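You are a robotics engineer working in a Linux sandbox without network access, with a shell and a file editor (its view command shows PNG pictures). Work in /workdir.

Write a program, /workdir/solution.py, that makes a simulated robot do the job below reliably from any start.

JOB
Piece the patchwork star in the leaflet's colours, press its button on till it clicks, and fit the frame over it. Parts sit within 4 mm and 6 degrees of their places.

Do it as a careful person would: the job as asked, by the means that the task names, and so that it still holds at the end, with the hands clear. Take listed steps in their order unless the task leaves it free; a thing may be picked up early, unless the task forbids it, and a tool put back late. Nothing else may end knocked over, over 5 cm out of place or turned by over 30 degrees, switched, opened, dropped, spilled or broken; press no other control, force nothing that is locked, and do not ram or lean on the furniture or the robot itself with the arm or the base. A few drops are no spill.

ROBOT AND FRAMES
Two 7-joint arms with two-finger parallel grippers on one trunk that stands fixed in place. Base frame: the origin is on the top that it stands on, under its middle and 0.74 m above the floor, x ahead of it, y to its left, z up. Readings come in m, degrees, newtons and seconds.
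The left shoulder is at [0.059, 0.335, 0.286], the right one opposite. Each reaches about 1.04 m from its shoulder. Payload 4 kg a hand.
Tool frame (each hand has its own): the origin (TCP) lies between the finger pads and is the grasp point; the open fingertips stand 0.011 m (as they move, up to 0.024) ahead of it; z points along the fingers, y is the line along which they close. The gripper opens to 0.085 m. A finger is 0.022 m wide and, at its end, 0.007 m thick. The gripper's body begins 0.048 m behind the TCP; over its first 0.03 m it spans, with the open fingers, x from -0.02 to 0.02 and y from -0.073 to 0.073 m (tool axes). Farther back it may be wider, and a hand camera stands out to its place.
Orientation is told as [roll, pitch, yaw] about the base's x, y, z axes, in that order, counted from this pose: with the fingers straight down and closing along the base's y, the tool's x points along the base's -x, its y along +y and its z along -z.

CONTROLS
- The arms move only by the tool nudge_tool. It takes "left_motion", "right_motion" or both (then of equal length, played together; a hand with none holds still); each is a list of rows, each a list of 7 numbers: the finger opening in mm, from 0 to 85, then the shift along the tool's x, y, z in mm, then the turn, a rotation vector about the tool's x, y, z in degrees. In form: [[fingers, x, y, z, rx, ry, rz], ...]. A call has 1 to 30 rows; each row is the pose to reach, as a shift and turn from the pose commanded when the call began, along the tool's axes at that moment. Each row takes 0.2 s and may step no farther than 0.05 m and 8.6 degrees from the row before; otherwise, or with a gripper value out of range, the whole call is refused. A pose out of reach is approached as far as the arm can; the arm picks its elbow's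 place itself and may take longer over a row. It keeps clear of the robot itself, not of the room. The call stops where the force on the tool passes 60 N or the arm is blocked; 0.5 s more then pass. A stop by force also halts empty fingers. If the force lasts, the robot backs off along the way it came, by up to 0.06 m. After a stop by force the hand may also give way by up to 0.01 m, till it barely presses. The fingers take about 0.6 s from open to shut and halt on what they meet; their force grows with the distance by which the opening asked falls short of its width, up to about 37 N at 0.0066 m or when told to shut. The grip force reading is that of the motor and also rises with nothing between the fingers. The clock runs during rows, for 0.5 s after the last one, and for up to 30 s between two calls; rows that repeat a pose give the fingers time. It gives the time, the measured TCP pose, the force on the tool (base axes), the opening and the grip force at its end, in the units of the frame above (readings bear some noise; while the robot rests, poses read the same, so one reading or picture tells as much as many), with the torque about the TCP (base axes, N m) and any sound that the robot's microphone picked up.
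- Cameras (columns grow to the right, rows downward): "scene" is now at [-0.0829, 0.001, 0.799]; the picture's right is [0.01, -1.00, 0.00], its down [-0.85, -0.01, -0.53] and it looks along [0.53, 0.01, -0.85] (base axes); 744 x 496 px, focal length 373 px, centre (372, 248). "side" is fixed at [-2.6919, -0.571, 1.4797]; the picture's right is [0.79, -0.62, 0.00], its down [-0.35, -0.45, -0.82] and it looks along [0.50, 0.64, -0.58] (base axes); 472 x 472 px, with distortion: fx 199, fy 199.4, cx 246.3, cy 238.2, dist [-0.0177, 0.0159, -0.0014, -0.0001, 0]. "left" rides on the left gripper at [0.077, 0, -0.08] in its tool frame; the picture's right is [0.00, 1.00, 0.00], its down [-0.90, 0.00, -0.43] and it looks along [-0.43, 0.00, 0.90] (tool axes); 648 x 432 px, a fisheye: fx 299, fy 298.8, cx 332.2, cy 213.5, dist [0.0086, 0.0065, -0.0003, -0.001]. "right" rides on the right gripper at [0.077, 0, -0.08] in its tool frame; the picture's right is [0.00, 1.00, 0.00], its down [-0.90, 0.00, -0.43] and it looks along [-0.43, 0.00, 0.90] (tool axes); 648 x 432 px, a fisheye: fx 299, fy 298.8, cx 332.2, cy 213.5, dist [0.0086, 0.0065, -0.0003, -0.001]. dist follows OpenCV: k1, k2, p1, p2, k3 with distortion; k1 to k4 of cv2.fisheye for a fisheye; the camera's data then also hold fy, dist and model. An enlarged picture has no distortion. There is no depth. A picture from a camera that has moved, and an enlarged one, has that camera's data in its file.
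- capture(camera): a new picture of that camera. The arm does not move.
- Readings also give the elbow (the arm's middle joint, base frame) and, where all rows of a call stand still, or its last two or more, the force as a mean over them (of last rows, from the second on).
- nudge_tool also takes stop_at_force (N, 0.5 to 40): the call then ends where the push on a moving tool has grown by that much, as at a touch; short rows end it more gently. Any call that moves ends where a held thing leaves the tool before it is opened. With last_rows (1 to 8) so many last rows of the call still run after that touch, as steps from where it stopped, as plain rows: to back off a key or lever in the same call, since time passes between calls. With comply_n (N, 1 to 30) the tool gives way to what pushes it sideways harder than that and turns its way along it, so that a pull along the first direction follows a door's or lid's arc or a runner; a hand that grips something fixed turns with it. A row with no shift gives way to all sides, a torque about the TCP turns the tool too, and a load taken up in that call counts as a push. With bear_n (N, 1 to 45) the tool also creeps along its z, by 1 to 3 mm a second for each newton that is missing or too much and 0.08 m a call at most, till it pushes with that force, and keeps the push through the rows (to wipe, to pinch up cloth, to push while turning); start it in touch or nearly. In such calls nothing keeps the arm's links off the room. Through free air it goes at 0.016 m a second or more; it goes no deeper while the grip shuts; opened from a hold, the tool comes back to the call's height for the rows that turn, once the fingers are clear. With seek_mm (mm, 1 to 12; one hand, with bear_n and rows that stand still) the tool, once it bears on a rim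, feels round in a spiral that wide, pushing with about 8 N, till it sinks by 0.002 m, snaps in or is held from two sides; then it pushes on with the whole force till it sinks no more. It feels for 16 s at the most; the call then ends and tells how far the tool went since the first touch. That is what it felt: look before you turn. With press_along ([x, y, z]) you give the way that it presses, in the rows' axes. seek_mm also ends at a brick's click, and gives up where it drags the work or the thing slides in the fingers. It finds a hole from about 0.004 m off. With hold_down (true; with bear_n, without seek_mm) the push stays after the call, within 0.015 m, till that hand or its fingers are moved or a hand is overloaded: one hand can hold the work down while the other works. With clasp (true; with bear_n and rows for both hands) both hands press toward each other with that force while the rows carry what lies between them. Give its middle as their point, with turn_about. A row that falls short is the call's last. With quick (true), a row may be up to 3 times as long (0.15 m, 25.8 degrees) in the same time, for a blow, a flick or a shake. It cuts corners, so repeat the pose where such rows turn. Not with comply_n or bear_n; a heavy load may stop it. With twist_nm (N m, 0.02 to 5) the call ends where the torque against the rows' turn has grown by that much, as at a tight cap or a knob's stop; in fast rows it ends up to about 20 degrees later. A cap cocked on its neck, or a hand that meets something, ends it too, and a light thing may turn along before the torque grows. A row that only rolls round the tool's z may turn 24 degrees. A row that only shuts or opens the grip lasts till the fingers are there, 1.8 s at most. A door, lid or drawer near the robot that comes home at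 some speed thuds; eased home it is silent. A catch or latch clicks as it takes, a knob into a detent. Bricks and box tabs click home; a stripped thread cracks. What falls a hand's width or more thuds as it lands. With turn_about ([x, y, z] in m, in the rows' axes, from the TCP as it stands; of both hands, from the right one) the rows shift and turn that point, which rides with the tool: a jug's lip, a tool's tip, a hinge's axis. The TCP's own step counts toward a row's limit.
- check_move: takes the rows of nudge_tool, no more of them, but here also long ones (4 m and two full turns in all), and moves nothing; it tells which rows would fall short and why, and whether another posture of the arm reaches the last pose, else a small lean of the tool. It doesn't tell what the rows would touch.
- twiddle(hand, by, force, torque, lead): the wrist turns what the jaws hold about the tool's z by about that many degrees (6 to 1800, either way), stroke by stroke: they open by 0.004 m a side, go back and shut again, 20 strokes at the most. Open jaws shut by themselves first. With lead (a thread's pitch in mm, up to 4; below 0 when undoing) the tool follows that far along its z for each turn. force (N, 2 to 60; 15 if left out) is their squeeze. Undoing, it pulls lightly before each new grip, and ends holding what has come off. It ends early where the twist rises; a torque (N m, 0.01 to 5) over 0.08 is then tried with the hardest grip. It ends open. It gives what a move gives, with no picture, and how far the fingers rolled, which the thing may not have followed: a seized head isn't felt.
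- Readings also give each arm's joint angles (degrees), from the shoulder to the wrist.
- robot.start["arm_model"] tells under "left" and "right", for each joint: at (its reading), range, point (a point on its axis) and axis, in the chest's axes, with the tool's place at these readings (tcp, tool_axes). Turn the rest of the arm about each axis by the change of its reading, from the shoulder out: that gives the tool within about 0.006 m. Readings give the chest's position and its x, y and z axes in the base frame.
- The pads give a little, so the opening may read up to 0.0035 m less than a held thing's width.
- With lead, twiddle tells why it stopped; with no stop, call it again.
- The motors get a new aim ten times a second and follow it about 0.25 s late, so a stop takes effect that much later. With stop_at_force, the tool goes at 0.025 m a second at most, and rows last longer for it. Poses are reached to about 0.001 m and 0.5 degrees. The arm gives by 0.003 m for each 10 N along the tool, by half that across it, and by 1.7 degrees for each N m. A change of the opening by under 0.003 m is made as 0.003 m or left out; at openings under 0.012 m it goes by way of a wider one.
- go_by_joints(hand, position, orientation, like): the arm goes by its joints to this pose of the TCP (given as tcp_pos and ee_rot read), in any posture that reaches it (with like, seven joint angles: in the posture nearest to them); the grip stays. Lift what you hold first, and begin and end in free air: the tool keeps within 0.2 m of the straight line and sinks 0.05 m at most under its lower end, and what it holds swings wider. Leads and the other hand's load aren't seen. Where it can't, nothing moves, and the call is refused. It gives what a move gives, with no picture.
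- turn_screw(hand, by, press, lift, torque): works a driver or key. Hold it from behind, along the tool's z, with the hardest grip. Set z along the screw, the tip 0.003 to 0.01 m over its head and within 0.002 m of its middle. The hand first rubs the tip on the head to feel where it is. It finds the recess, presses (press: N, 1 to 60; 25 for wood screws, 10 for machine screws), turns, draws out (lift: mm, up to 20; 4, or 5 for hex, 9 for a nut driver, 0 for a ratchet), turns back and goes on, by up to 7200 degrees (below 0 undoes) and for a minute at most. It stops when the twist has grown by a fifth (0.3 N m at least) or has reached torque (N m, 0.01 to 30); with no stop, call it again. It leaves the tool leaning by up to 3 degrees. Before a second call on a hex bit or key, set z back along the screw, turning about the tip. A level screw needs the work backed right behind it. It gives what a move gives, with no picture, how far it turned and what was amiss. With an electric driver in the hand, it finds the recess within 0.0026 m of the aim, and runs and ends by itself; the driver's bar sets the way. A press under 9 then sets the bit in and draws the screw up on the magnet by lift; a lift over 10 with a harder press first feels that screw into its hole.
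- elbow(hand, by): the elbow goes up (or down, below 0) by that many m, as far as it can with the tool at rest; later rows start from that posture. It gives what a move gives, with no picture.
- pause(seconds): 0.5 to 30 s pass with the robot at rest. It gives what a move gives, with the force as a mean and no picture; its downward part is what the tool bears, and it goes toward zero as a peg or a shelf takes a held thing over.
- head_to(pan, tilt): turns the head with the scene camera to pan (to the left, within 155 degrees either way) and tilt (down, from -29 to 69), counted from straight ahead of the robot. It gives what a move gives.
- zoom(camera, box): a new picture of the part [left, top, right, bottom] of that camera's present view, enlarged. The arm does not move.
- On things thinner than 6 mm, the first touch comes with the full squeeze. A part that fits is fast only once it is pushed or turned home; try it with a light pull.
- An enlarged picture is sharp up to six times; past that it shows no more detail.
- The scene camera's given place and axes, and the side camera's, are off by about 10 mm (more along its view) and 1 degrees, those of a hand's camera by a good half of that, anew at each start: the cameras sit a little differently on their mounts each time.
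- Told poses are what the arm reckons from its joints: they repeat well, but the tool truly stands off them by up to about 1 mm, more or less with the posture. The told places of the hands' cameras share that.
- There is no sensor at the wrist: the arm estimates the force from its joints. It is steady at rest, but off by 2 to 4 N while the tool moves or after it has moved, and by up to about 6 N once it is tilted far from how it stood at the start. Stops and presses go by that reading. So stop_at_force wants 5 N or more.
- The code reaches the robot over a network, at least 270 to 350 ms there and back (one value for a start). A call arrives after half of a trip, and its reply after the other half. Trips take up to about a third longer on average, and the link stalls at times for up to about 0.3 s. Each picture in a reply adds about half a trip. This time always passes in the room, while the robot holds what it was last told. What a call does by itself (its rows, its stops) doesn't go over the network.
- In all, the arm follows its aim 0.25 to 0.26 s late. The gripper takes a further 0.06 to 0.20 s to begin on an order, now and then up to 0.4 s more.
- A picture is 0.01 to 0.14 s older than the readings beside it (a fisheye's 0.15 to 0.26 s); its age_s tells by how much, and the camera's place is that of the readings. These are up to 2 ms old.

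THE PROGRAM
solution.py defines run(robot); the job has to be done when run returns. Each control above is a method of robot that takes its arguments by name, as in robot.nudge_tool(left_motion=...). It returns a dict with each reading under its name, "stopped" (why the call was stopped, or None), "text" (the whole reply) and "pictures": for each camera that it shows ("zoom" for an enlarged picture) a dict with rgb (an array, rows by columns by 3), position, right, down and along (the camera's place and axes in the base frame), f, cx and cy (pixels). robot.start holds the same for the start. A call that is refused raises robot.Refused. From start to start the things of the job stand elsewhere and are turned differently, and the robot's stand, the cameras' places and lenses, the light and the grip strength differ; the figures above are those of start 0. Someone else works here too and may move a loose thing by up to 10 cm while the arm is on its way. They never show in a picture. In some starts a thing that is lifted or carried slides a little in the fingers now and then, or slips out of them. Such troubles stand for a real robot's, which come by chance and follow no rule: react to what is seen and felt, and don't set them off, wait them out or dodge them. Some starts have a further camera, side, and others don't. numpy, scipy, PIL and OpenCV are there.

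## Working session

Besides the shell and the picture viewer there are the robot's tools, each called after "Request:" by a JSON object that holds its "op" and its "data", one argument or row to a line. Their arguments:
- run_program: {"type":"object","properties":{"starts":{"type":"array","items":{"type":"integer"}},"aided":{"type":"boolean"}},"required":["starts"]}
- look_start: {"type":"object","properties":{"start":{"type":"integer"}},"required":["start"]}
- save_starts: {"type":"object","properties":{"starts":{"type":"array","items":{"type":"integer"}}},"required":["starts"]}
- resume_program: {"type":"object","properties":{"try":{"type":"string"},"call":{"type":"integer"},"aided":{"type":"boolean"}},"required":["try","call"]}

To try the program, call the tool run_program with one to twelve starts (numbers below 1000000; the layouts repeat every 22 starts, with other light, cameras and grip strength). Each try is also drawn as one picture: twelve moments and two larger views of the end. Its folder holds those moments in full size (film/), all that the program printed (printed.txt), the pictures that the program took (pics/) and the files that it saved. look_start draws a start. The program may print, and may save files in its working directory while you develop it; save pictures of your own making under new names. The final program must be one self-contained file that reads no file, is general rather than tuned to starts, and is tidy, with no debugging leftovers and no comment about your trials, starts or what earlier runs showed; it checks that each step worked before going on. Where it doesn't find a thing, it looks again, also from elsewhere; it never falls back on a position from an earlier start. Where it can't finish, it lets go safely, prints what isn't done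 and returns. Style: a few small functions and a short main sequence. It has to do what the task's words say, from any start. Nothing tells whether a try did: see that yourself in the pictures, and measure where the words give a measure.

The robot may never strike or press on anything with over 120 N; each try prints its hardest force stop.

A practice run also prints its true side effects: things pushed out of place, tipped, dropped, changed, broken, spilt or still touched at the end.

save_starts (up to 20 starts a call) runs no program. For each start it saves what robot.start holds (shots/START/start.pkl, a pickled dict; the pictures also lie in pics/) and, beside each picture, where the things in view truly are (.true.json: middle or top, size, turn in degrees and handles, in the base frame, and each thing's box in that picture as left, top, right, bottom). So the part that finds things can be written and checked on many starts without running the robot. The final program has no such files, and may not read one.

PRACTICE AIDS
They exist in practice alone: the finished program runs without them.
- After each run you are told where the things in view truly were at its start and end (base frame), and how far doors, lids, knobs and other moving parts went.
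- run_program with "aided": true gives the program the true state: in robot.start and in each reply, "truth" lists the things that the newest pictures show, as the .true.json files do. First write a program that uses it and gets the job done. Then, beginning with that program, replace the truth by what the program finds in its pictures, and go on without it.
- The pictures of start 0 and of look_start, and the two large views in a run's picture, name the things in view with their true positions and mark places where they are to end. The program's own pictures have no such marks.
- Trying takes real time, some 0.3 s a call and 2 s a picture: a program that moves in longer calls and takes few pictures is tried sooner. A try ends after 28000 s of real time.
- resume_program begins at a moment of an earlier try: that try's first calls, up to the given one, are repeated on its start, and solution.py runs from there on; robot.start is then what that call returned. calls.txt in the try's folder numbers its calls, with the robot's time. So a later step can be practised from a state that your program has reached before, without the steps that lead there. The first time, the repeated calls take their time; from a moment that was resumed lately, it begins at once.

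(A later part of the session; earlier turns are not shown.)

```bash
cd /workdir && cat src/a_models.py src/b_vision.py
```

```text
"""Pieces the patchwork star, presses its button on and fits the frame.

Lengths are in mm, angles in degrees, poses are 4 x 4 matrices in the base frame. Each part is found by its colour
and outline, and then measured by fitting the edges of its model to a picture from the hand that works on it.
"""
from dataclasses import dataclass
from functools import cached_property
from itertools import combinations_with_replacement, product

import cv2
import numpy as np
from numpy.linalg import inv, norm
from scipy.ndimage import gaussian_filter
from scipy.spatial import ConvexHull
from scipy.spatial.transform import Rotation
from scipy.stats.qmc import Halton


# ---------------------------------------------------------------- geometry

def pose(x=0.0, y=0.0, z=0.0, rx=0.0, ry=0.0, rz=0.0):
    """The pose with this shift and this rotation vector."""
    return pose_of([x, y, z], Rotation.from_rotvec([rx, ry, rz], degrees=True).as_matrix())


def pose_of(position, axes):
    matrix = np.eye(4)
    matrix[:3, :3], matrix[:3, 3] = axes, position
    return matrix


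def apply(matrix, points):
    return np.asarray(points, float) @ matrix[:3, :3].T + matrix[:3, 3]


def turn_of(matrix):
    return Rotation.from_matrix(matrix[:3, :3]).as_rotvec(degrees=True)


def tilt_of(matrix):
    return np.degrees(np.arccos(np.clip(matrix[2, 2], -1, 1)))


def heading(vector):
    return np.degrees(np.arctan2(vector[1], vector[0]))


def direction(angle):
    return np.array([np.cos(np.radians(angle)), np.sin(np.radians(angle))])


def raised(matrix, height):
    return pose(z=height) @ matrix


def apart(first, second):
    """The level distance between two poses."""
    return norm(first[:2, 3] - second[:2, 3])


def corners(sides, inset=0.0):
    """The corners of a convex outline whose sides are given as (direction of the normal, distance)."""
    normals = np.array([direction(angle) for angle, _ in sides])
    offsets = np.array([distance - inset for _, distance in sides])
    return np.array([np.linalg.solve(normals[[i - 1, i]], offsets[[i - 1, i]]) for i in range(len(sides))])


def regular(count, distance):
    return [(360 * i / count, distance) for i in range(count)]


# ---------------------------------------------------------------- models

class Shape:
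    """A rigid model: short edges to look for in pictures, and convex solids for sight lines and clearance."""

    def __init__(self, name, sides=(), height=0.0, symmetry=360, stride=10.0, hem=-np.inf):
        self.name, self.sides, self.height, self.symmetry, self.stride = name, sides, height, symmetry, stride
        self.hem = hem  # below this height it is bare wood
        self.radius = norm(corners(sides), axis=1).max() if sides else 0.0
        self.ends, self.faces, self.creases, self.solids = [], [], [], []

    def add_edge(self, start, end, faces, crease=False):
        """An edge shows where it is the outline; a crease also where both of its faces are in view."""
        count = int(round(norm(np.subtract(end, start)) / self.stride + 0.25))
        cuts = np.linspace(start, end, count + 1)
        self.ends += list(zip(cuts, cuts[1:]))
        self.faces += [faces] * count
        self.creases += [crease] * count

    def add_solid(self, points):
        self.solids.append(np.unique(ConvexHull(points).equations.round(5), axis=0))

    def loft(self, profile, creases=(), sides=None, hollow=False):
        """Adds a body, or a ring of bars, with this profile of (inset, height) all round the outline."""
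        sides = sides or self.sides
        rings = np.array([np.c_[corners(sides, inset), np.full(len(sides), z)] for inset, z in profile])
        steps = np.diff(profile + profile[:1], axis=0)
        steps = [steps[-1], *steps] if hollow else [(-1, 0), *steps[:-1], (1, 0)]
        for i, (angle, _) in enumerate(sides):
            following = (i + 1) % len(sides)
            normals = [[*direction(angle) * up, inward] for inward, up in steps]
            for k, ring in enumerate(rings):
                self.add_edge(ring[i], ring[following], normals[k:k + 2], k in creases)
            if hollow:
                self.add_solid(rings[:, [i, following]].reshape(-1, 3))
            else:
                self.add_edge(rings[1, i], rings[-2, i], [[*direction(a), 0] for a in (sides[i - 1][0], angle)])
        if not hollow:
            self.add_solid(rings.reshape(-1, 3))
        return self

    def join(self, things):
        for thing in things:
            self.ends += list(apply(thing.pose, thing.shape.ends))
            self.faces += list(thing.shape.faces @ thing.pose[:3, :3].T)
            self.creases += thing.shape.creases
            self.solids += [solid @ inv(thing.pose) for solid in thing.shape.solids]
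        return self

    def distance(self, points):
        """How far each point lies outside."""
        return np.min([(points @ solid[:, :3].T + solid[:, 3]).max(1) for solid in self.solids], axis=0)

    @cached_property
    def skin(self):
        """Points spread over the surface, and their normals."""
        box = np.array([2 * self.radius, 2 * self.radius, self.height]) + 2
        points = (Halton(3, scramble=False).random(30000) - 0.5) * box + [0, 0, self.height / 2]
        points = points[np.abs(self.distance(points)) < 1][:400]
        normals = np.array([self.distance(points + step) - self.distance(points) for step in np.eye(3) / 1e3]).T * 1e3
        return points - normals * self.distance(points)[:, None], normals


@dataclass(eq=False)
class Thing:
    shape: Shape
    pose: np.ndarray
    colour: str = ""

    def __str__(self):
        return f"{self.colour} {self.shape.name}"

    def at(self, where):
        return Thing(self.shape, where, self.colour)

    @property
    def middle(self):
        return apply(self.pose, [0, 0, self.shape.height / 2])

    def outline(self, height=0.0, inset=0.0):
        """Points all round the thing at this height."""
        ring = corners(self.shape.sides, inset)
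        ring = np.linspace(ring, np.roll(ring, 1, axis=0), 4, endpoint=False).reshape(-1, 2)
        return apply(self.pose, np.c_[ring, np.full(len(ring), height)])

    def surface(self):
        return apply(self.pose, self.shape.skin[0])

    def distance(self, points):
        return self.shape.distance(apply(inv(self.pose), points))

    def meets(self, eye, points, margin=0.0):
        """At what share of its way to each point a line from the eye meets the thing, grown by the margin."""
        points, eye = apply(inv(self.pose), points), apply(inv(self.pose), eye)
        share = np.full(len(points), np.inf)
        for solid in self.shape.solids:
            rate = (points - eye) @ solid[:, :3].T + 1e-9
            crossing = (margin - solid[:, 3] - solid[:, :3] @ eye) / rate
            enters, leaves = np.where(rate < 0, crossing, 0).max(1), np.where(rate > 0, crossing, np.inf).min(1)
            share = np.where(enters < np.minimum(leaves, share), enters, share)
        return share


def patch(name, sides, symmetry):
    return Shape(name, sides, 20, symmetry, hem=12.5).loft([(1.5, 0), (0, 2.8), (0, 12.5), (0.05, 18), (1.8, 20)], [2])


SQUARE = patch("square", regular(4, 24.6), 90)
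TRIANGLE = patch("triangle", [(0, 17.05), (90, 31.35), (135, 12.16), (225, 12.16), (270, 31.35)], 360)
DIAMOND = patch("diamond", [(0, 42), (67.5, 17.28), (112.5, 17.28), (180, 42), (247.5, 17.28), (292.5, 17.28)], 180)
BUTTON = Shape("button", regular(24, 11.93), 13.5, 15, 3).loft([(1.3, 0), (0, 1.3), (0, 9.8), (7, 13.2)], [2])
FRAME = Shape("frame", regular(4, 110), 31.2, 90, 16)
FRAME.loft([(0, 0), (0, 20.2), (14.3, 20.2), (14.3, 0)], hollow=True)
FRAME.loft([(0, 20.2), (0, 28.2), (3, 31.2), (26.15, 31.2), (27.65, 29.2), (27.65, 20.2)], [1, 2, 3, 4], hollow=True)
TRAY = Shape("tray", [(0, 110.85), (90, 110.85), (180, 110.85), (270, 132.8)], 0, 360, 16)
TRAY.loft([(1, -12), (0, -11), (0, -1), (1, 0)])
TRAY.loft([(0, 0), (0, 14.2), (7.7, 14.2), (8.9, 11.7), (8.9, 0)], [1, 2, 3], regular(4, 94.8), hollow=True)
TRAY.loft([(0, 0), (0, 1), (0, 25), (1.2, 27)], sides=regular(12, 2.95))
TRAY_FLOOR = 12.0  # above the mat
PIN_TOP = 27.0  # above the tray's floor
FABRICS = {"cream": SQUARE, "pink": TRIANGLE, "red": DIAMOND, "blue": DIAMOND, "orange": DIAMOND, "green": DIAMOND}
PARTS = {**FABRICS, "brass": BUTTON, "brown": FRAME}
# The patches' places in the tray's frame, which has its origin at the foot of the pin and the name plate toward -y.
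PLACES = {SQUARE: [pose(rz=turn) @ pose(60.3, 60.3) for turn in range(0, 360, 90)],
          TRIANGLE: [pose(rz=turn) @ pose(67.75) for turn in range(0, 360, 90)],
          DIAMOND: [pose(rz=22.5 + turn) @ pose(46.2) for turn in range(0, 360, 45)]}


def fingertip(gap):
    """How far the fingertips stand ahead of the TCP: their links swing them forward as they close."""
    return np.sqrt(57.5 ** 2 - (gap / 2 - 5.5) ** 2) - 33.12


def fingers(gap):
    """The two fingers in the tool frame, with the edges of their pads that the hand's camera sees."""
    shape, tip = Shape("fingers", stride=6), fingertip(gap)
    root = tip - 37.5
    for side in (1, -1):
        face, rubber, back, link = (side * (gap / 2 + depth) for depth in (0, 1.57, 6.6, 30))
        for start, end in [((11, back, root), (11, back, tip - 4)), ((11, rubber, root), (11, rubber, tip - 5)),
                           ((-11, face, root), (-11, face, tip - 6)), ((7, face, tip), (-7, face, tip)),
                           ((11, rubber, root), (11, back, root))]:
            shape.add_edge(start, end, [[1, 0, 0], [-1, 0, 0]])
        shape.add_solid(list(product((-11, 11), (face, back), (root, tip))))
        shape.add_solid([(x, y, z) for x in (-8, 8) for y, z in
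                         [(back, tip - 5), (back + 6 * side, tip - 5), (link, root - 25), (back, root - 25)]])
        shape.add_solid([(x, y, z) for x in (-13, 13) for y, z in
                         [(rubber, root), (link, root - 3), (75 * side, -65), (15 * side, -65)]])
    shape.add_solid(list(product((-25, 25), (-60, 60), (-100, -50))))
    return shape


def hand_points(gap):
    """The points of the fingers, the gripper's body and the camera that would touch something first."""
    tip, face = fingertip(gap), gap / 2
    half = [(x, face + depth, tip - back) for x, back in [(-11, 4), (-7, 0), (0, 0), (7, 0), (11, 4)] for depth in (0, 6.6)]
    half += [(x, face + depth, tip - back) for x in (-8, 8) for depth, back in [(12, 8), (30, 38)]]
    half += [(-20, 73, -48), (20, 73, -48), (100, 45, -68)]
    return np.r_[half, np.multiply(half, (1, -1, 1))]


# ---------------------------------------------------------------- pictures

# colour: the ranges of its hue, saturation and value
COLOURS = {"red": ((-12, 18), (0.43, 1), (0.4, 1)), "orange": ((19, 62), (0.25, 1), (0.5, 1)),
           "green": ((75, 165), (0.17, 1), (0.35, 1)), "blue": ((190, 250), (0.2, 1), (0.33, 1)),
           "pink": ((-45, 24), (0.08, 0.47), (0.55, 1)), "cream": ((30, 100), (0, 0.42), (0.55, 1)),
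           "brass": ((25, 62), (0.3, 1), (0.42, 1)), "brown": ((5, 36), (0.25, 1), (0.12, 0.9)),
           "wooden": ((18, 60), (0.25, 1), (0.25, 1)), "mat": ((-90, 270), (0, 0.3), (0.03, 0.55))}


class View:
    """An undistorted picture, the pose of the camera that took it, and the fingers that stand in it."""

    def __init__(self, picture, correction=np.eye(4)):
        axes = Rotation.from_matrix(np.c_[picture["right"], picture["down"], picture["along"]]).as_matrix()
        self.pose = pose_of(1000 * np.array(picture["position"]), axes) @ correction
        self.eye, self.rgb, self.fingers = self.pose[:3, 3], np.float32(picture["rgb"]), []
        self.focal, self.centre = picture["f"], np.array([picture["cx"], picture["cy"]]) - 0.5

    def project(self, points):
        local = apply(inv(self.pose), points)
        return local[..., :2] / np.maximum(local[..., 2:], 1e-3) * self.focal + self.centre

    def rays(self, pixels):
        local = np.c_[(pixels - self.centre) / self.focal, np.ones(len(pixels))]
        return local @ self.pose[:3, :3].T / norm(local, axis=1, keepdims=True)

    def shows(self, pixels, border=4):
        return ((pixels > border) & (pixels < np.array(self.rgb.shape[1::-1]) - 1 - border)).all(-1)

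    def sees(self, points, others):
        clear = [other.meets(self.eye, points, 0.3) > 1 for other in (*self.fingers, *others)]
        return np.all([self.shows(self.project(points)), *clear], axis=0)

    def grain(self, point):
        """The size of a pixel at this point."""
        return norm(point - self.eye) / self.focal

    def sample(self, pixels, border=cv2.BORDER_REPLICATE):
        return cv2.remap(self.rgb, np.float32(np.clip(pixels, -9, 9999)), None, cv2.INTER_LINEAR, borderMode=border)


def has_colour(rgb, colour):
    hue, saturation, value = np.moveaxis(cv2.cvtColor(np.float32(rgb) / 255, cv2.COLOR_RGB2HSV), -1, 0)
    channels = (hue + 90) % 360 - 90, saturation, np.minimum(value, 1)
    inside = np.all([(low <= c) & (c <= high) for c, (low, high) in zip(channels, COLOURS[colour])], axis=0)
    glare = (value > 0.92) & (saturation < 0.3 if colour == "brass" else saturation < 0.1)
    return inside | glare if colour in ("pink", "cream", "brass") else inside


def outline_score(filling, ground, shape, yaw, cell):
    """At each place, up to 1: how well the one mask fills the shape's outline and the other surrounds it."""
    half = int((shape.radius + 20) / cell)

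    def filled(inset):
        outline = corners(shape.sides, inset) @ pose(rz=yaw)[:2, :2].T / cell + half
        return cv2.fillConvexPoly(np.zeros((2 * half + 1,) * 2, np.float32), np.int32(outline * 16), 1, shift=4)

    inside, around = filled(cell / 2), filled(-8 - cell) - filled(-2)
    if shape is FRAME:
        inside, around = inside - filled(27), around + filled(40) - filled(50)
    return sum(cv2.filter2D(np.float32(mask), -1, area / area.sum(), borderType=cv2.BORDER_CONSTANT)
               for mask, area in ((filling, inside), (ground, around))) - 1


def coloured(rgb, colour, cell):
    """Where a picture with pixels of this size has the colour. Orange fabric is told from wood by its stripes."""
    mask = has_colour(cv2.GaussianBlur(rgb, (0, 0), 1.2 / cell), colour)
    if colour == "orange":
        blue = np.log(rgb[..., 2] + 25)
        detail = cv2.GaussianBlur(blue, (0, 0), 0.7 / cell) - cv2.GaussianBlur(blue, (0, 0), 1.6 / cell)
        mask &= cv2.GaussianBlur(np.float32(np.abs(detail) > 0.015), (0, 0), 2 / cell) > 0.5
    return mask


def on_mat(mask, cell):
    """The largest piece of the mask, with the gaps closed that parts leave in it."""
    mask = cv2.morphologyEx(np.uint8(mask), cv2.MORPH_OPEN, np.ones((3, 3)))
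    labels = cv2.connectedComponents(mask)[1]
    largest = labels == np.bincount(labels.ravel(), mask.ravel()).argmax()
    disc = cv2.getStructuringElement(cv2.MORPH_ELLIPSE, (int(35 / cell) * 2 + 1,) * 2)
    return cv2.morphologyEx(np.uint8(largest), cv2.MORPH_CLOSE, disc) > 0


def spot(view, shape, colour, middle, radius, least=0.45):
    """Things of this shape and colour that stand about as high as the middle: (score, rough thing), best first."""
    cell = 3.0 if shape in (TRAY, FRAME) else 1.25
    steps = np.arange(-radius, radius, cell)
    x, y = np.meshgrid(middle[0] + steps, middle[1] + steps)
    above = view.sample(view.project(np.dstack([x, y, np.full_like(x, middle[2] + shape.height - 3)])),
                        cv2.BORDER_CONSTANT)
    filling = coloured(above, colour, cell)
    ground = coloured(above, "mat", cell) if shape is TRAY else ~filling
    yaws = np.arange(0, shape.symmetry, 5)
    scores = np.array([outline_score(filling, ground, shape, yaw, cell) for yaw in yaws])
    best, found = scores.max(0), []
    while best.max() > least and len(found) < 12:
        i, j = np.unravel_index(best.argmax(), best.shape)
        where = pose(x[i, j], y[i, j], middle[2], rz=yaws[scores[:, i, j].argmax()])
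        found.append((best[i, j], Thing(shape, where, colour)))
        best[np.hypot(x - x[i, j], y - y[i, j]) < 1.5 * min(distance for _, distance in shape.sides)] = 0
    return found


def visible_edges(view, thing, others):
    """The ends, in the thing's own frame, of those of its edges that should show in the view."""
    ends = np.array(thing.shape.ends)
    facing = np.einsum("nfk,nk->nf", thing.shape.faces, apply(inv(thing.pose), view.eye) - ends[:, 0]) > 0
    pixels = view.project(apply(thing.pose, ends))
    drawn = (facing.sum(1) == 1) | (facing.all(1) & thing.shape.creases)
    ends = ends[drawn & view.shows(pixels).all(1) & (norm(pixels[:, 1] - pixels[:, 0], axis=1) > 1.5)]
    middles = apply(thing.pose, ends.mean(1))
    return ends[(thing.meets(view.eye, middles, -0.05) > 1) & view.sees(middles, others)]


def picture_edges(view, pixels, normals, reach, keep=6):
    """Across each stretch of pixels: the offsets of the strongest colour steps, and their weights from 0 to 1."""
    offsets = np.arange(-reach - 2, reach + 2.1, 0.5)
    along = np.linspace(pixels[:, 0], pixels[:, 1], 14, axis=1)[:, 1:-1]
    grid = along[:, :, None] + offsets[:, None] * normals[:, None, None]
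    colours = view.sample(grid.reshape(-1, len(offsets), 2)).reshape(*grid.shape[:3], 3).mean(1)
    step = norm(np.sqrt(colours[:, 4:] + 10) - np.sqrt(colours[:, :-4] + 10), axis=2)
    before, here, after = step[:, :-2], step[:, 1:-1], step[:, 2:]
    peaks = here * (here >= cv2.dilate(step, np.ones((1, 7)))[:, 1:-1])
    exact = offsets[3:-3] + 0.25 * np.clip((after - before) / np.maximum(2 * here - before - after, 1e-6), -1, 1)
    order = np.argsort(-peaks, axis=1)[:, :keep]
    strength = np.take_along_axis(peaks, order, 1) ** 2
    return np.take_along_axis(exact, order, 1), strength / (strength + 0.1 + 0.1 * strength[:, :1])


def best_shift(slopes, offsets, weights):
    """The shift, each part from -1 to 1, that lays the most model edges on picture edges; and their share."""
    def agreement(shifts, width):
        misses = np.float32(shifts @ slopes.T)[..., None] - np.float32(offsets)
        return np.float32(weights) / (1 + (misses / np.float32(width)) ** 2)

    random, rows = np.random.default_rng(0), np.arange(len(slopes))
    shifts = random.uniform(-1, 1, (2000, 6)) * random.uniform(0.2, 1, (2000, 1))
    for width in np.geomspace(max(norm(slopes, axis=1).mean() / 4, 1.0), 0.7, 7):
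        scores = agreement(shifts, width).max(2).mean(1) - 0.01 * (shifts ** 2).sum(1)
        elite = shifts[np.argsort(-scores)[:40]]
        scatter = np.linalg.cholesky(inv(slopes.T @ slopes * 3 / (len(slopes) * width ** 2) + 12 * np.eye(6)))
        shifts = np.r_[elite, np.clip(elite.repeat(20, 0) + random.normal(size=(800, 6)) @ scatter.T, -1.2, 1.2)]
    shift = elite[0]
    for _ in range(8):
        match = agreement(shift, 0.8)
        weighted = slopes.T * match.max(1) ** 2
        shift = np.linalg.solve(weighted @ slopes + np.eye(6), weighted @ offsets[rows, match.argmax(1)])
    return shift, agreement(shift, 1.2).max(1).mean()


def fit(views, thing, spread, others=(), passes=(1.0, 0.3), pivot=np.eye(4)):
    """The thing where its edges show it, and the share of the edges that were found.

    The spread tells how far to search: three shifts and three turns, of a pivot that is given in the thing's frame.
    """
    def stepped(step):
        return thing.pose @ pivot @ pose(*step) @ inv(pivot)

    def clues(view, ends):
        pixels, middles = view.project(apply(thing.pose, ends)), ends.mean(1)
        normals = (pixels[:, 1] - pixels[:, 0]) @ [[0, -1], [1, 0]]
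        normals /= norm(normals, axis=1, keepdims=True)
        moved = np.array([view.project(apply(stepped(step), middles)) for step in np.diag(span / 100)])
        slopes = 100 * ((moved - view.project(apply(thing.pose, middles))) * normals).sum(2).T
        return slopes, *picture_edges(view, pixels, normals, int(np.clip(1.2 * norm(slopes, axis=1).max(), 6, 160)))

    for span in np.outer(passes, spread):
        edges = [(view, visible_edges(view, thing, others)) for view in views]
        if sum(len(ends) for _, ends in edges) < 8:
            return thing, 0.0
        shift, support = best_shift(*map(np.vstack, zip(*(clues(view, ends) for view, ends in edges if len(ends)))))
        thing = thing.at(stepped(shift * span))
    return thing, support


class Scene:
    """A coarse copy of a view, with the depth and the colour's name that the known things give each pixel."""
    STEP = 3

    def __init__(self, view, known, point):
        self.view, self.cell = view, self.STEP * view.grain(point)
        self.rgb = cv2.GaussianBlur(view.rgb, (0, 0), 1 / view.grain(point))[::self.STEP, ::self.STEP]
        size, known = self.rgb.shape[:2], [*view.fingers, *known]
        rays = view.rays(self.STEP * np.argwhere(np.ones(size))[:, ::-1])
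        depth, names = np.full(len(rays), np.inf), np.full(len(rays), "beyond")
        for thing in known:
            meets = thing.meets(view.eye, view.eye + rays, 0.5)
            front = meets < depth
            depth[front] = meets[front]
            heights = apply(inv(thing.pose), view.eye + rays[front] * meets[front, None])[:, 2]
            names[front] = np.where(heights < thing.shape.hem, "bare", thing.colour)
        self.depth, self.names = depth.reshape(size), names.reshape(size)
        empty = self.names == "beyond"
        self.names[empty & on_mat(np.where(empty, has_colour(self.rgb, "mat"), self.names != ""), self.cell)] = "mat"


class Palette:
    """How often each named colour has shown in which tint."""
    BINS = (100, 80, 14)

    def __init__(self):
        self.counts = {}

    def tints(self, rgb):
        red, green, blue = np.moveaxis(np.log(np.minimum(rgb, 255) + 10), -1, 0)
        bins = np.stack([(red - green + 1.2) / 0.03, (blue - green + 2.2) / 0.04, (green - 2.2) / 0.25])
        return np.ravel_multi_index(np.int32(bins), self.BINS, mode="clip")

    def learn(self, scene):
        for name in np.unique(scene.names):
            samples = scene.rgb[cv2.erode(np.uint8(scene.names == name), np.ones((3, 3))) > 0]
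            shaded = np.multiply.outer((0.4, 0.55, 0.75, 1, 1, 1.25), samples)
            counts = np.bincount(self.tints(shaded).ravel(), minlength=np.prod(self.BINS)) * scene.cell
            self.counts[name] = self.counts.get(name, 0) + counts

    def likelihood(self, name, rgb):
        counts = self.counts.get(name, np.zeros(self.BINS)).reshape(self.BINS)
        density = gaussian_filter(counts, (0.8, 1, 1)) + 0.2 * gaussian_filter(counts, (2.5, 3, 3))
        return np.log(density.ravel()[self.tints(rgb)] / max(counts.sum(), 1) + 3e-6)


class Evidence(Scene):
    """How much each pixel speaks for a part's colour, or for its bare wood, rather than for what is expected there."""

    def __init__(self, view, known, part, palette):
        super().__init__(view, known, part.middle)
        self.shape, expected = part.shape, np.zeros(self.names.shape)
        for name in np.unique(self.names):
            expected[self.names == name] = palette.likelihood(name, self.rgb[self.names == name])
        own = np.array([palette.likelihood(name, self.rgb) for name in (part.colour, "bare")])
        self.maps = np.float32(np.tanh((own - np.maximum(expected, -10)) / 2.5) - np.tanh((own.max(0) - own) / 5))

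    def lookup(self, maps, points, layers=0):
        pixels = self.view.project(points)
        shown = self.view.shows(pixels)
        x, y = np.moveaxis(np.int32(pixels * shown[..., None] / self.STEP + 0.5), -1, 0)
        return maps[layers, y, x] * (shown & (norm(points - self.view.eye, axis=-1) < self.depth[y, x] + 4))

    def around(self, points, radius):
        """How much is unexplained around each point."""
        blobs = cv2.morphologyEx(np.float32(self.maps.max(0) > 0.5), cv2.MORPH_OPEN, np.ones((int(5 / self.cell),) * 2))
        return self.lookup(cv2.GaussianBlur(blobs + (self.maps[0] > 0.5), (0, 0), radius / self.cell / 2)[None], points)

    def scores(self, poses):
        """How well the part would explain the view in each of the poses."""
        (points, normals), axes = self.shape.skin, poses[:, :3, :3].transpose(0, 2, 1)
        sight = self.view.eye - poses[:, :3, 3]
        facing = np.maximum(np.einsum("nij,nj->ni", axes, sight / norm(sight, axis=1, keepdims=True)) @ normals.T, 0)
        values = self.lookup(self.maps, points @ axes + poses[:, None, :3, 3], np.int32(points[:, 2] < self.shape.hem))
        return (facing * values).mean(1)


def likely_poses(evidence, shape, middle):
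    """Poses near the middle, turned any way, in which a part would explain the evidence: (score, pose), best first."""
    def scattered(poses, shift, turns):
        moved = poses.copy()
        moved[:, :3, 3] += random.normal(0, shift, (len(poses), 3))
        moved[:, :3, :3] = turns.as_matrix() @ poses[:, :3, :3]
        return moved

    def scores(poses):
        return np.concatenate([sum(seen.scores(poses[i:i + 500] @ foot) for seen in evidence)
                               for i in range(0, len(poses), 500)])

    random, foot = np.random.default_rng(0), pose(z=-shape.height / 2)
    turns = Rotation.from_euler("zyz", random.uniform(0, [360, 25 if shape is FRAME else 180, 360], (6000, 3)), True)
    poses = scattered(np.array([pose(*middle)] * 6000), shape.radius / 5, turns)
    poses = poses[np.argsort(-scores(poses))[:40]]
    for step in shape.radius * np.geomspace(0.15, 0.02, 16):
        turns = Rotation.from_rotvec(random.normal(0, 1.5 * step / shape.radius, (20 * len(poses), 3)))
        trials = np.r_[poses, scattered(np.tile(poses, (20, 1, 1)), step / 2, turns)]
        poses = trials.reshape(21, -1, 4, 4)[scores(trials).reshape(21, -1).argmax(0), np.arange(len(poses))]
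    return sorted(zip(scores(poses) / len(evidence), poses @ foot), key=lambda found: -found[0])


def star_in_panel(view, window):
    """The diamonds' colours in a drawing of the framed star, given the corners of the frame's window, or None."""
    def colours(mapping, points):
        cloud = np.array(points)[:, None] + list(product((-6, -3, 0, 3, 6), repeat=2))
        return view.sample(cv2.perspectiveTransform(np.float32(cloud), mapping)).mean(1)

    heights = view.rays(window)[:, 2]
    window = np.roll(window, -np.argmin(heights + np.roll(heights, 1)), axis=0)  # the name plate is drawn lowest
    upright = cv2.getPerspectiveTransform(np.float32(corners(regular(4, 82))), window)
    seen = {shape: colours(upright, [place[:2, 3] for place in places])[None] for shape, places in PLACES.items()}
    gain = np.array([225, 210, 175]) / seen[SQUARE].mean((0, 1))
    names = ("red", "blue", "orange", "green")
    matches = np.array([has_colour(seen[DIAMOND] * gain, name)[0] for name in names])
    if (matches.sum(1) == 2).all() and (matches.sum(0) == 1).all() and np.ptp(seen[SQUARE] * gain, axis=1).max() < 70:
        return [names[i] for i in matches.argmax(0)]
    return None


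def star_in_leaflet(view):
    """The diamonds' colours, in the order of their places, from the largest framed star in the view, or None."""
    light = cv2.morphologyEx(cv2.GaussianBlur(view.rgb.max(2), (0, 0), 1), cv2.MORPH_CLOSE, np.ones((5, 5)))
    windows = []
    for level in range(50, 170, 10):
        outlines, _ = cv2.findContours(np.uint8(light > level), cv2.RETR_LIST, cv2.CHAIN_APPROX_SIMPLE)
        for hull in (cv2.convexHull(outline, clockwise=True) for outline in outlines if cv2.contourArea(outline) > 900):
            window = np.float32(cv2.approxPolyDP(hull, 0.03 * cv2.arcLength(hull, True), True)[:, 0])
            if len(window) == 4 and view.shows(window).all():
                windows.append(window)
    readings = [(cv2.contourArea(window), star_in_panel(view, window)) for window in windows]
    stars = [star for _, star in readings if star]
    return max(stars, key=lambda star: sum(area for area, other in readings if other == star), default=None)
```

```bash
cd /workdir && cat src/c_arm.py src/d_bench.py
```

```text
# ---------------------------------------------------------------- arms

DOWNWARD = np.diag([-1.0, 1.0, -1.0, 1.0])  # the tool's axes at zero roll, pitch and yaw
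TOLD_MOUNT = pose(77, 0, -80, ry=-25.5) @ pose(rz=90)  # the hand's camera in the tool frame
SIGHT = pose(77, 0, -80, ry=-10)  # its z axis is the middle of what that camera sees clear of the fingers
OPEN = 85.0


class Trouble(Exception):
    """A step that did not work."""


def tool_pose(position, yaw, lean=0.0):
    """The fingers point down, leaning about their closing line, and the camera looks toward the yaw."""
    return pose(*position, rz=yaw) @ pose(ry=lean) @ DOWNWARD


class Arm:
    """One arm with its gripper and its camera. Its aim is the commanded pose, its pose the measured one."""

    def __init__(self, robot, side):
        self.robot, self.side = robot, side
        self.read(robot.start)
        self.aim, self.opening, self.mount, self.calibrated = self.pose, OPEN, TOLD_MOUNT, False
        model, self.lens = robot.start["arm_model"][side], robot.start["pictures"][side]
        joints = 1000 * np.array([*model["point"][1::2], model["tcp"]])
        self.shoulder = joints[0] + 1000 * np.array(robot.start["chest position"])
        self.upper_arm, self.forearm, self.hand = norm(np.diff(joints, axis=0), axis=1)
        self.mirror = np.sign(self.shoulder[1])

    def read(self, reply):
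        turn = Rotation.from_euler("xyz", reply[f"{self.side}_ee_rot"], degrees=True).as_matrix()
        self.pose = pose_of(1000 * np.array(reply[f"{self.side}_tcp_pos"]), turn) @ DOWNWARD
        self.gap = 1000 * reply[f"{self.side}_finger_gap"]
        self.joints = reply[f"{self.side}_joint angles"]
        self.force = np.array(reply[f"{self.side}_force"])
        self.report = reply["text"]
        return reply["stopped"]

    def strain(self, tool):
        """How near to its limits the arm stands at this pose, with the elbow up: over 1 is out of reach."""
        reach = tool[:3, 3] - self.hand * tool[:3, 2] - self.shoulder
        span, longest = norm(reach), self.upper_arm + self.forearm - 18
        if not 290 < span < longest:
            return np.inf
        hinge = np.r_[direction(heading(reach) + 90), 0]
        drop = np.arccos((span ** 2 + self.forearm ** 2 - self.upper_arm ** 2) / (2 * span * self.forearm))
        forearm = (np.cos(drop) * reach + np.sin(drop) * np.cross(hinge, reach)) / span
        bend = np.degrees(np.arccos(forearm @ tool[:3, 2]))
        wrist = np.cross(forearm, tool[:3, 2])
        roll = np.degrees(np.arctan2(wrist @ tool[:3, 0], -wrist @ tool[:3, 1]))
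        return max((span / longest) ** 3, abs(bend - 65) / 47, abs(roll) / 155, 1.3 - wrist @ hinge / norm(wrist),
                   abs(self.winding(tool) - 180) / 165)

    def winding(self, tool):
        """The tool's yaw from the arm's own direction, from 0 to 360; the wrist cannot roll through 0."""
        return (heading(tool[:3, 1]) - 90 - heading(tool[:3, 3] - self.shoulder)) % 360

    def wound(self):
        """The present winding, on that side of 0 or 360 on which the wrist stands."""
        winding = self.winding(self.aim)
        return winding + 360 * round((180 - self.mirror * self.joints[6] - winding) / 360)

    def path(self, goals, stride):
        """Poses a row apart through the goals, rolling the wrist the way that its range allows."""
        here, wound, poses = self.aim, self.wound(), []
        for goal in goals:
            swing = (heading(goal[:3, 3] - self.shoulder) - heading(here[:3, 3] - self.shoulder) + 180) % 360 - 180
            roll = (heading(goal[:3, 1]) - heading(here[:3, 1]) + 180) % 360 - 180
            if abs(roll - swing) > 10:
                roll = self.winding(goal) - wound + swing
            shift, lean = goal[:3, 3] - here[:3, 3], turn_of(inv(pose(rz=roll) @ here) @ goal)
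            count = int(max(norm(shift) / stride, np.hypot(roll, norm(lean)) / 7.5)) + 1
            for share in np.arange(1, count + 1) / count:
                axes = pose(rz=share * roll) @ here @ pose(0, 0, 0, *share * lean)
                poses.append(pose_of(here[:3, 3] + share * shift, axes[:3, :3]))
            here, wound = goal, wound + roll - swing
        return poses

    def move(self, *goals, opening=None, stride=45.0, **options):
        """Goes through the goals and rests at the last; tells why it stopped early, if it did."""
        self.opening = self.opening if opening is None else float(np.clip(opening, 0, OPEN))
        poses, stopped = self.path(goals or [self.aim], stride), None
        poses += poses[-1:]
        while poses and not stopped:
            steps = inv(self.aim) @ poses[:30]
            rows = [[self.opening, *step[:3, 3].tolist(), *turn_of(step).tolist()] for step in steps]
            stopped = self.read(self.robot.nudge_tool(**{f"{self.side}_motion": rows}, **options))
            self.aim, poses = poses[len(rows) - 1], poses[len(rows):]
            miss = inv(self.aim) @ self.pose
            if norm(miss[:3, 3]) > 4 + 0.4 * norm(self.force) or norm(turn_of(miss)) > 3:
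                stopped = stopped or "the arm fell short"
            if stopped:
                self.aim = self.pose
        return stopped

    def go(self, *goals, **options):
        """A move through free air, which has to arrive. It also mends what a stop left unknown of the aim."""
        stopped = self.move(*goals, **options)
        if stopped:
            raise Trouble(stopped)
        miss = inv(self.aim) @ self.pose
        self.aim = self.aim @ pose(*0.3 * miss[:3, 3], *0.3 * turn_of(miss))

    def park(self):
        outward = 20 * self.mirror
        beside = tool_pose([*self.shoulder[:2] + 400 * direction(outward), 370], outward + np.clip(self.wound(), 90, 270))
        self.move(raised(self.aim, max(0, 260 - self.aim[2, 3])), beside)

    def look(self, point, radius):
        """An enlarged picture of what lies within the radius of the point."""
        ray, field = apply(inv(self.pose @ self.mount), point), np.array([[-1, -0.8], [1, 0.6]])
        middle = np.clip(ray[:2] / ray[2], *0.7 * field)
        low, high = (np.clip(middle + side * radius / ray[2], *field) for side in (-1, 1))
        rays = np.array([low, (high[0], low[1]), (low[0], high[1]), high])
        slant = norm(rays, axis=1, keepdims=True)
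        x, y = (self.lens["f"] * rays * np.arctan(slant) / slant + [self.lens["cx"], self.lens["cy"]]).T
        box = [max(0, int(edge)) for edge in (max(x[::2]), max(y[:2]), min(x[1::2]), min(y[2:]))]
        view = View(self.robot.zoom(camera=self.side, box=box)["pictures"]["zoom"], inv(TOLD_MOUNT) @ self.mount)
        self.pose = view.pose @ inv(self.mount)
        return view

    def fingers(self):
        return Thing(fingers(self.gap), self.pose)

    def find_mount(self):
        """Finds how the camera truly sits on the hand, from where it sees the finger pads."""
        view = self.look(self.pose[:3, 3], self.gap / 2 + 30)
        seen, support = fit(view, self.fingers(), (20, 16, 20, 2, 2, 2), passes=(1, 0.5, 0.25, 0.25))
        if support > 0.65:
            self.mount = inv(seen) @ view.pose
        return support > 0.65


# ---------------------------------------------------------------- what is where

class Bench:
    """The arms and what is known of the kit. Wanted and laid parts are in the tray's frame, a load in the tool's."""

    def __init__(self, robot):
        self.robot, self.arms = robot, [Arm(robot, "left"), Arm(robot, "right")]
        self.arm = self.tray = self.load = None
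        self.wanted, self.laid, self.loose, self.homes, self.mirages = [], [], [], [], []

    def missing(self):
        return [part for part in self.wanted if part not in self.laid]

    def in_tray(self, part):
        return part.at(self.tray.pose @ part.pose)

    def in_hand(self):
        return self.load.at(self.arm.pose @ self.load.pose)

    def things(self, but=None):
        laid = [self.in_tray(part) for part in self.laid if part is not but]
        return [thing for thing in (self.tray, *laid, *self.loose) if thing is not but]

    def in_the_way(self, thing, but=None):
        """What may hide some of the thing from the working hand's camera."""
        near = [other for other in self.things(but)
                if apart(other.pose, thing.pose) < other.shape.radius + thing.shape.radius + 10]
        return [self.arm.fingers(), *near, *([self.in_hand()] if self.load else [])]

    def clearance(self, points, but=None):
        return min(thing.distance(points).min() for thing in self.things(but)
                   if thing is self.tray or norm(points - thing.middle, axis=1).min() < thing.shape.radius + 25)

    def viewpoint(self, arm, point, distance, turns=(90, 270)):
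        """An easy tool pose from which the camera looks down on the point, and how awkward it is."""
        options = []
        for turn, slant in product(turns, (0, 12, -12, 24, -24, 36)):
            tool = tool_pose(point, heading(self.tray.pose[:3, 0]) + turn, slant) @ pose(z=-distance) @ inv(SIGHT)
            roll = abs(arm.winding(tool) - arm.wound())
            options.append((tool, max(arm.strain(tool), 0.85) + abs(slant) / 200 + roll / 4000))
        return min(options, key=lambda option: option[1])

    def use(self, arm):
        """Gives the work to this arm; the other one gets out of its way."""
        if arm is not self.arm:
            self.arms[arm is self.arms[0]].park()
            self.arm = arm
            arm.go(self.viewpoint(arm, self.tray.middle, 340, range(0, 360, 45))[0], opening=OPEN)
        if not arm.calibrated:
            calibrate(self)

    def overlook(self, point, distance, radius, turns=(90, 270)):
        """A picture of the point from above, taken by the working hand unless the other reaches much better."""
        self.use(min(self.arms, key=lambda arm: self.viewpoint(arm, point, distance, turns)[1] - 0.15 * (arm is self.arm)))
        self.arm.go(self.viewpoint(self.arm, point, distance, turns)[0], opening=OPEN)
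        return self.arm.look(point, radius)


def spot_tray(bench):
    """Finds roughly where the tray stands, with the head's camera."""
    for pan, tilt in [(0, 55), (35, 55), (-35, 55), (0, 40)]:
        bench.robot.head_to(pan=pan, tilt=tilt)
        view = View(bench.robot.capture(camera="scene")["pictures"]["scene"])
        for _, tray in spot(view, TRAY, "wooden", (450, 0, 20), 600, 0.35):
            return tray
        for arm in bench.arms:
            arm.park()
        bench.arm = None
    raise Trouble("the tray is not to be seen")


def tray_in(bench, view):
    """The tray's pose, from a picture that shows all of it."""
    def merit(trial):
        name_plate = view.sample(view.project(apply(trial[0], [[(x, -122, 0) for x in range(-100, 101, 10)]])))
        return trial[1] - has_colour(name_plate, "mat").mean()

    for _, rough in spot(view, TRAY, "wooden", bench.tray.middle, 280, 0.35):
        guesses = [rough.at(rough.pose @ pose(y=-11, rz=turn) @ pose(y=11)) for turn in range(0, 360, 90)]
        best = max((fit(view, guess, (12, 12, 8, 0, 0, 4), [bench.arm.fingers()]) for guess in guesses), key=merit)
        if merit(best) > 0.42:
            return best[0]
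    raise Trouble("the tray is not where it was")


def calibrate(bench):
    """Finds the mount of the working hand's camera, then turns it till opposite views of the tray agree."""
    arm, sightings = bench.arm, []
    first = min(range(0, 180, 15), key=lambda turn: sum(
        bench.viewpoint(arm, bench.tray.middle, 320, [turn + half])[1] for half in (0, 180)))
    turns = sorted((first, first + 180), key=lambda turn: abs(
        arm.winding(bench.viewpoint(arm, bench.tray.middle, 320, [turn])[0]) - arm.wound()))
    for turn in turns:
        arm.go(bench.viewpoint(arm, bench.tray.middle, 320, [turn])[0], opening=OPEN)
        if arm.find_mount():
            break
    else:
        raise Trouble(f"the {arm.side} camera does not show its fingers")
    for turn in turns:
        arm.go(bench.viewpoint(arm, bench.tray.middle, 320, [turn])[0])
        bench.tray.pose = tray_in(bench, arm.look(bench.tray.middle, 190))
        swings = [np.cross(axis, bench.tray.middle - arm.pose[:3, 3]) for axis in arm.pose[:3, :2].T]
        sightings.append((bench.tray.middle, np.radians(swings).T))
    (one, one_rate), (other, other_rate) = sightings
    tilt = np.linalg.solve((one_rate - other_rate)[:2], (other - one)[:2])
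    if norm(tilt) > 1.5:
        raise Trouble("the views of the tray do not agree")
    arm.mount, arm.calibrated = pose(0, 0, 0, *tilt) @ arm.mount, True
    bench.tray.pose = pose(*other_rate @ tilt) @ bench.tray.pose


def find_tray(bench):
    bench.tray = spot_tray(bench)
    bench.use(min(bench.arms, key=lambda arm: norm(bench.tray.middle - arm.shoulder)))


def read_leaflet(bench):
    """The parts at their places in the tray, in the leaflet's order and colours."""
    for turn, lean in product((0, -30, 30, -75, 75, 180), (-22, -10)):
        around = bench.tray.pose @ pose(rz=turn)
        tool = around @ tool_pose([60, 20, 220], 90, lean)
        if bench.arm.strain(tool) < 1:
            bench.arm.go(tool)
            star = star_in_leaflet(bench.arm.look(apply(around, [80, 270, 50]), 200))
            if star:
                return [*(Thing(SQUARE, place, "cream") for place in PLACES[SQUARE]),
                        *(Thing(TRIANGLE, place, "pink") for place in PLACES[TRIANGLE]),
                        *(Thing(DIAMOND, place, colour) for place, colour in zip(PLACES[DIAMOND], star)),
                        Thing(BUTTON, pose(z=DIAMOND.height), "brass"), Thing(FRAME, pose(), "brown")]
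    raise Trouble("the leaflet cannot be read")


def survey(bench, turns=(90, 270)):
    """Looks over the mat for the parts that are not yet laid."""
    needed, leads = [part.colour for part in bench.missing()], []
    for along in (290, 0, -290):
        point = apply(bench.tray.pose, [along, -40, -TRAY_FLOOR])
        view = bench.overlook(point, 400, 250, turns)
        leads += [lead for colour in set(needed) for lead in spot(view, PARTS[colour], colour, point, 270)]
    bench.loose = []
    for _, part in sorted(leads, key=lambda lead: any(apart(lead[1].pose, m) < 12 for m in bench.mirages) - lead[0]):
        twins = [bench.in_tray(other) for other in bench.laid if other.colour == part.colour]
        twins += [bench.tray] if part.shape is FRAME else []
        if part.colour in needed and all(apart(part.pose, other.pose) > 25 for other in bench.loose + twins):
            needed.remove(part.colour)
            bench.loose.append(part)
    bench.homes = bench.homes or [part.pose for part in bench.loose]


def level_spread(part, shift, turn):
    return shift, shift, 0, 0, 0, 0 if part.shape is BUTTON else turn


def measure(bench, part):
    """Measures a loose part from the hand that hovers over it."""
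    view, others = bench.arm.look(part.middle, part.shape.radius + 35), bench.in_the_way(part, part)
    trials = []
    for level in bench.tray.middle[2] + np.array([-TRAY_FLOOR, 0, DIAMOND.height]):
        for score, rough in spot(view, part.shape, part.colour, (*part.middle[:2], level), part.shape.radius + 35, 0.3)[:1]:
            trials.append(fit(view, rough, level_spread(part, 6, 6), others))
    trials.append(fit(view, part, level_spread(part, 6, 6), others))
    where, support = max(trials, key=lambda trial: trial[1])
    if support < 0.5:
        bench.mirages.append(part.pose)
        raise Trouble(f"the {part} is not where it was seen")
    part.pose = where


def measure_load(bench):
    """Measures how the load sits in the fingers, where it may have slid."""
    arm, part = bench.arm, bench.in_hand()
    view = arm.look(part.middle, part.shape.radius + 15)
    pivot = inv(bench.load.pose) @ pose(z=fingertip(arm.gap) - 4)
    where, support = fit(view, part, (6, 1.5, 5, 1, 10, 1.5), [arm.fingers()], (1, 0.5, 0.3), pivot)
    if support < 0.45:
        raise Trouble(f"the {part} has slid too far in the fingers")
    bench.load.pose = inv(arm.pose) @ where


def measure_tray(bench):
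    """Measures the tray again from close by, as it is loose."""
    view = bench.arm.look(bench.tray.middle, 150)
    where, support = fit(view, bench.tray, (4, 4, 1, 0, 0, 2), bench.in_the_way(bench.tray, bench.tray))
    if support < 0.45:
        raise Trouble("the tray has moved")
    bench.tray.pose = where


def misfit(bench, part):
    """The pose of a part that has been put in, relative to its place."""
    there = bench.in_tray(part)
    view = bench.arm.look(there.middle, part.shape.radius + 15)
    where, support = fit(view, there, (4, 4, 6, 5, 5, 5), bench.in_the_way(there, part))
    if support < 0.4:
        raise Trouble(f"the {part} is not in its place")
    return inv(there.pose) @ where
```

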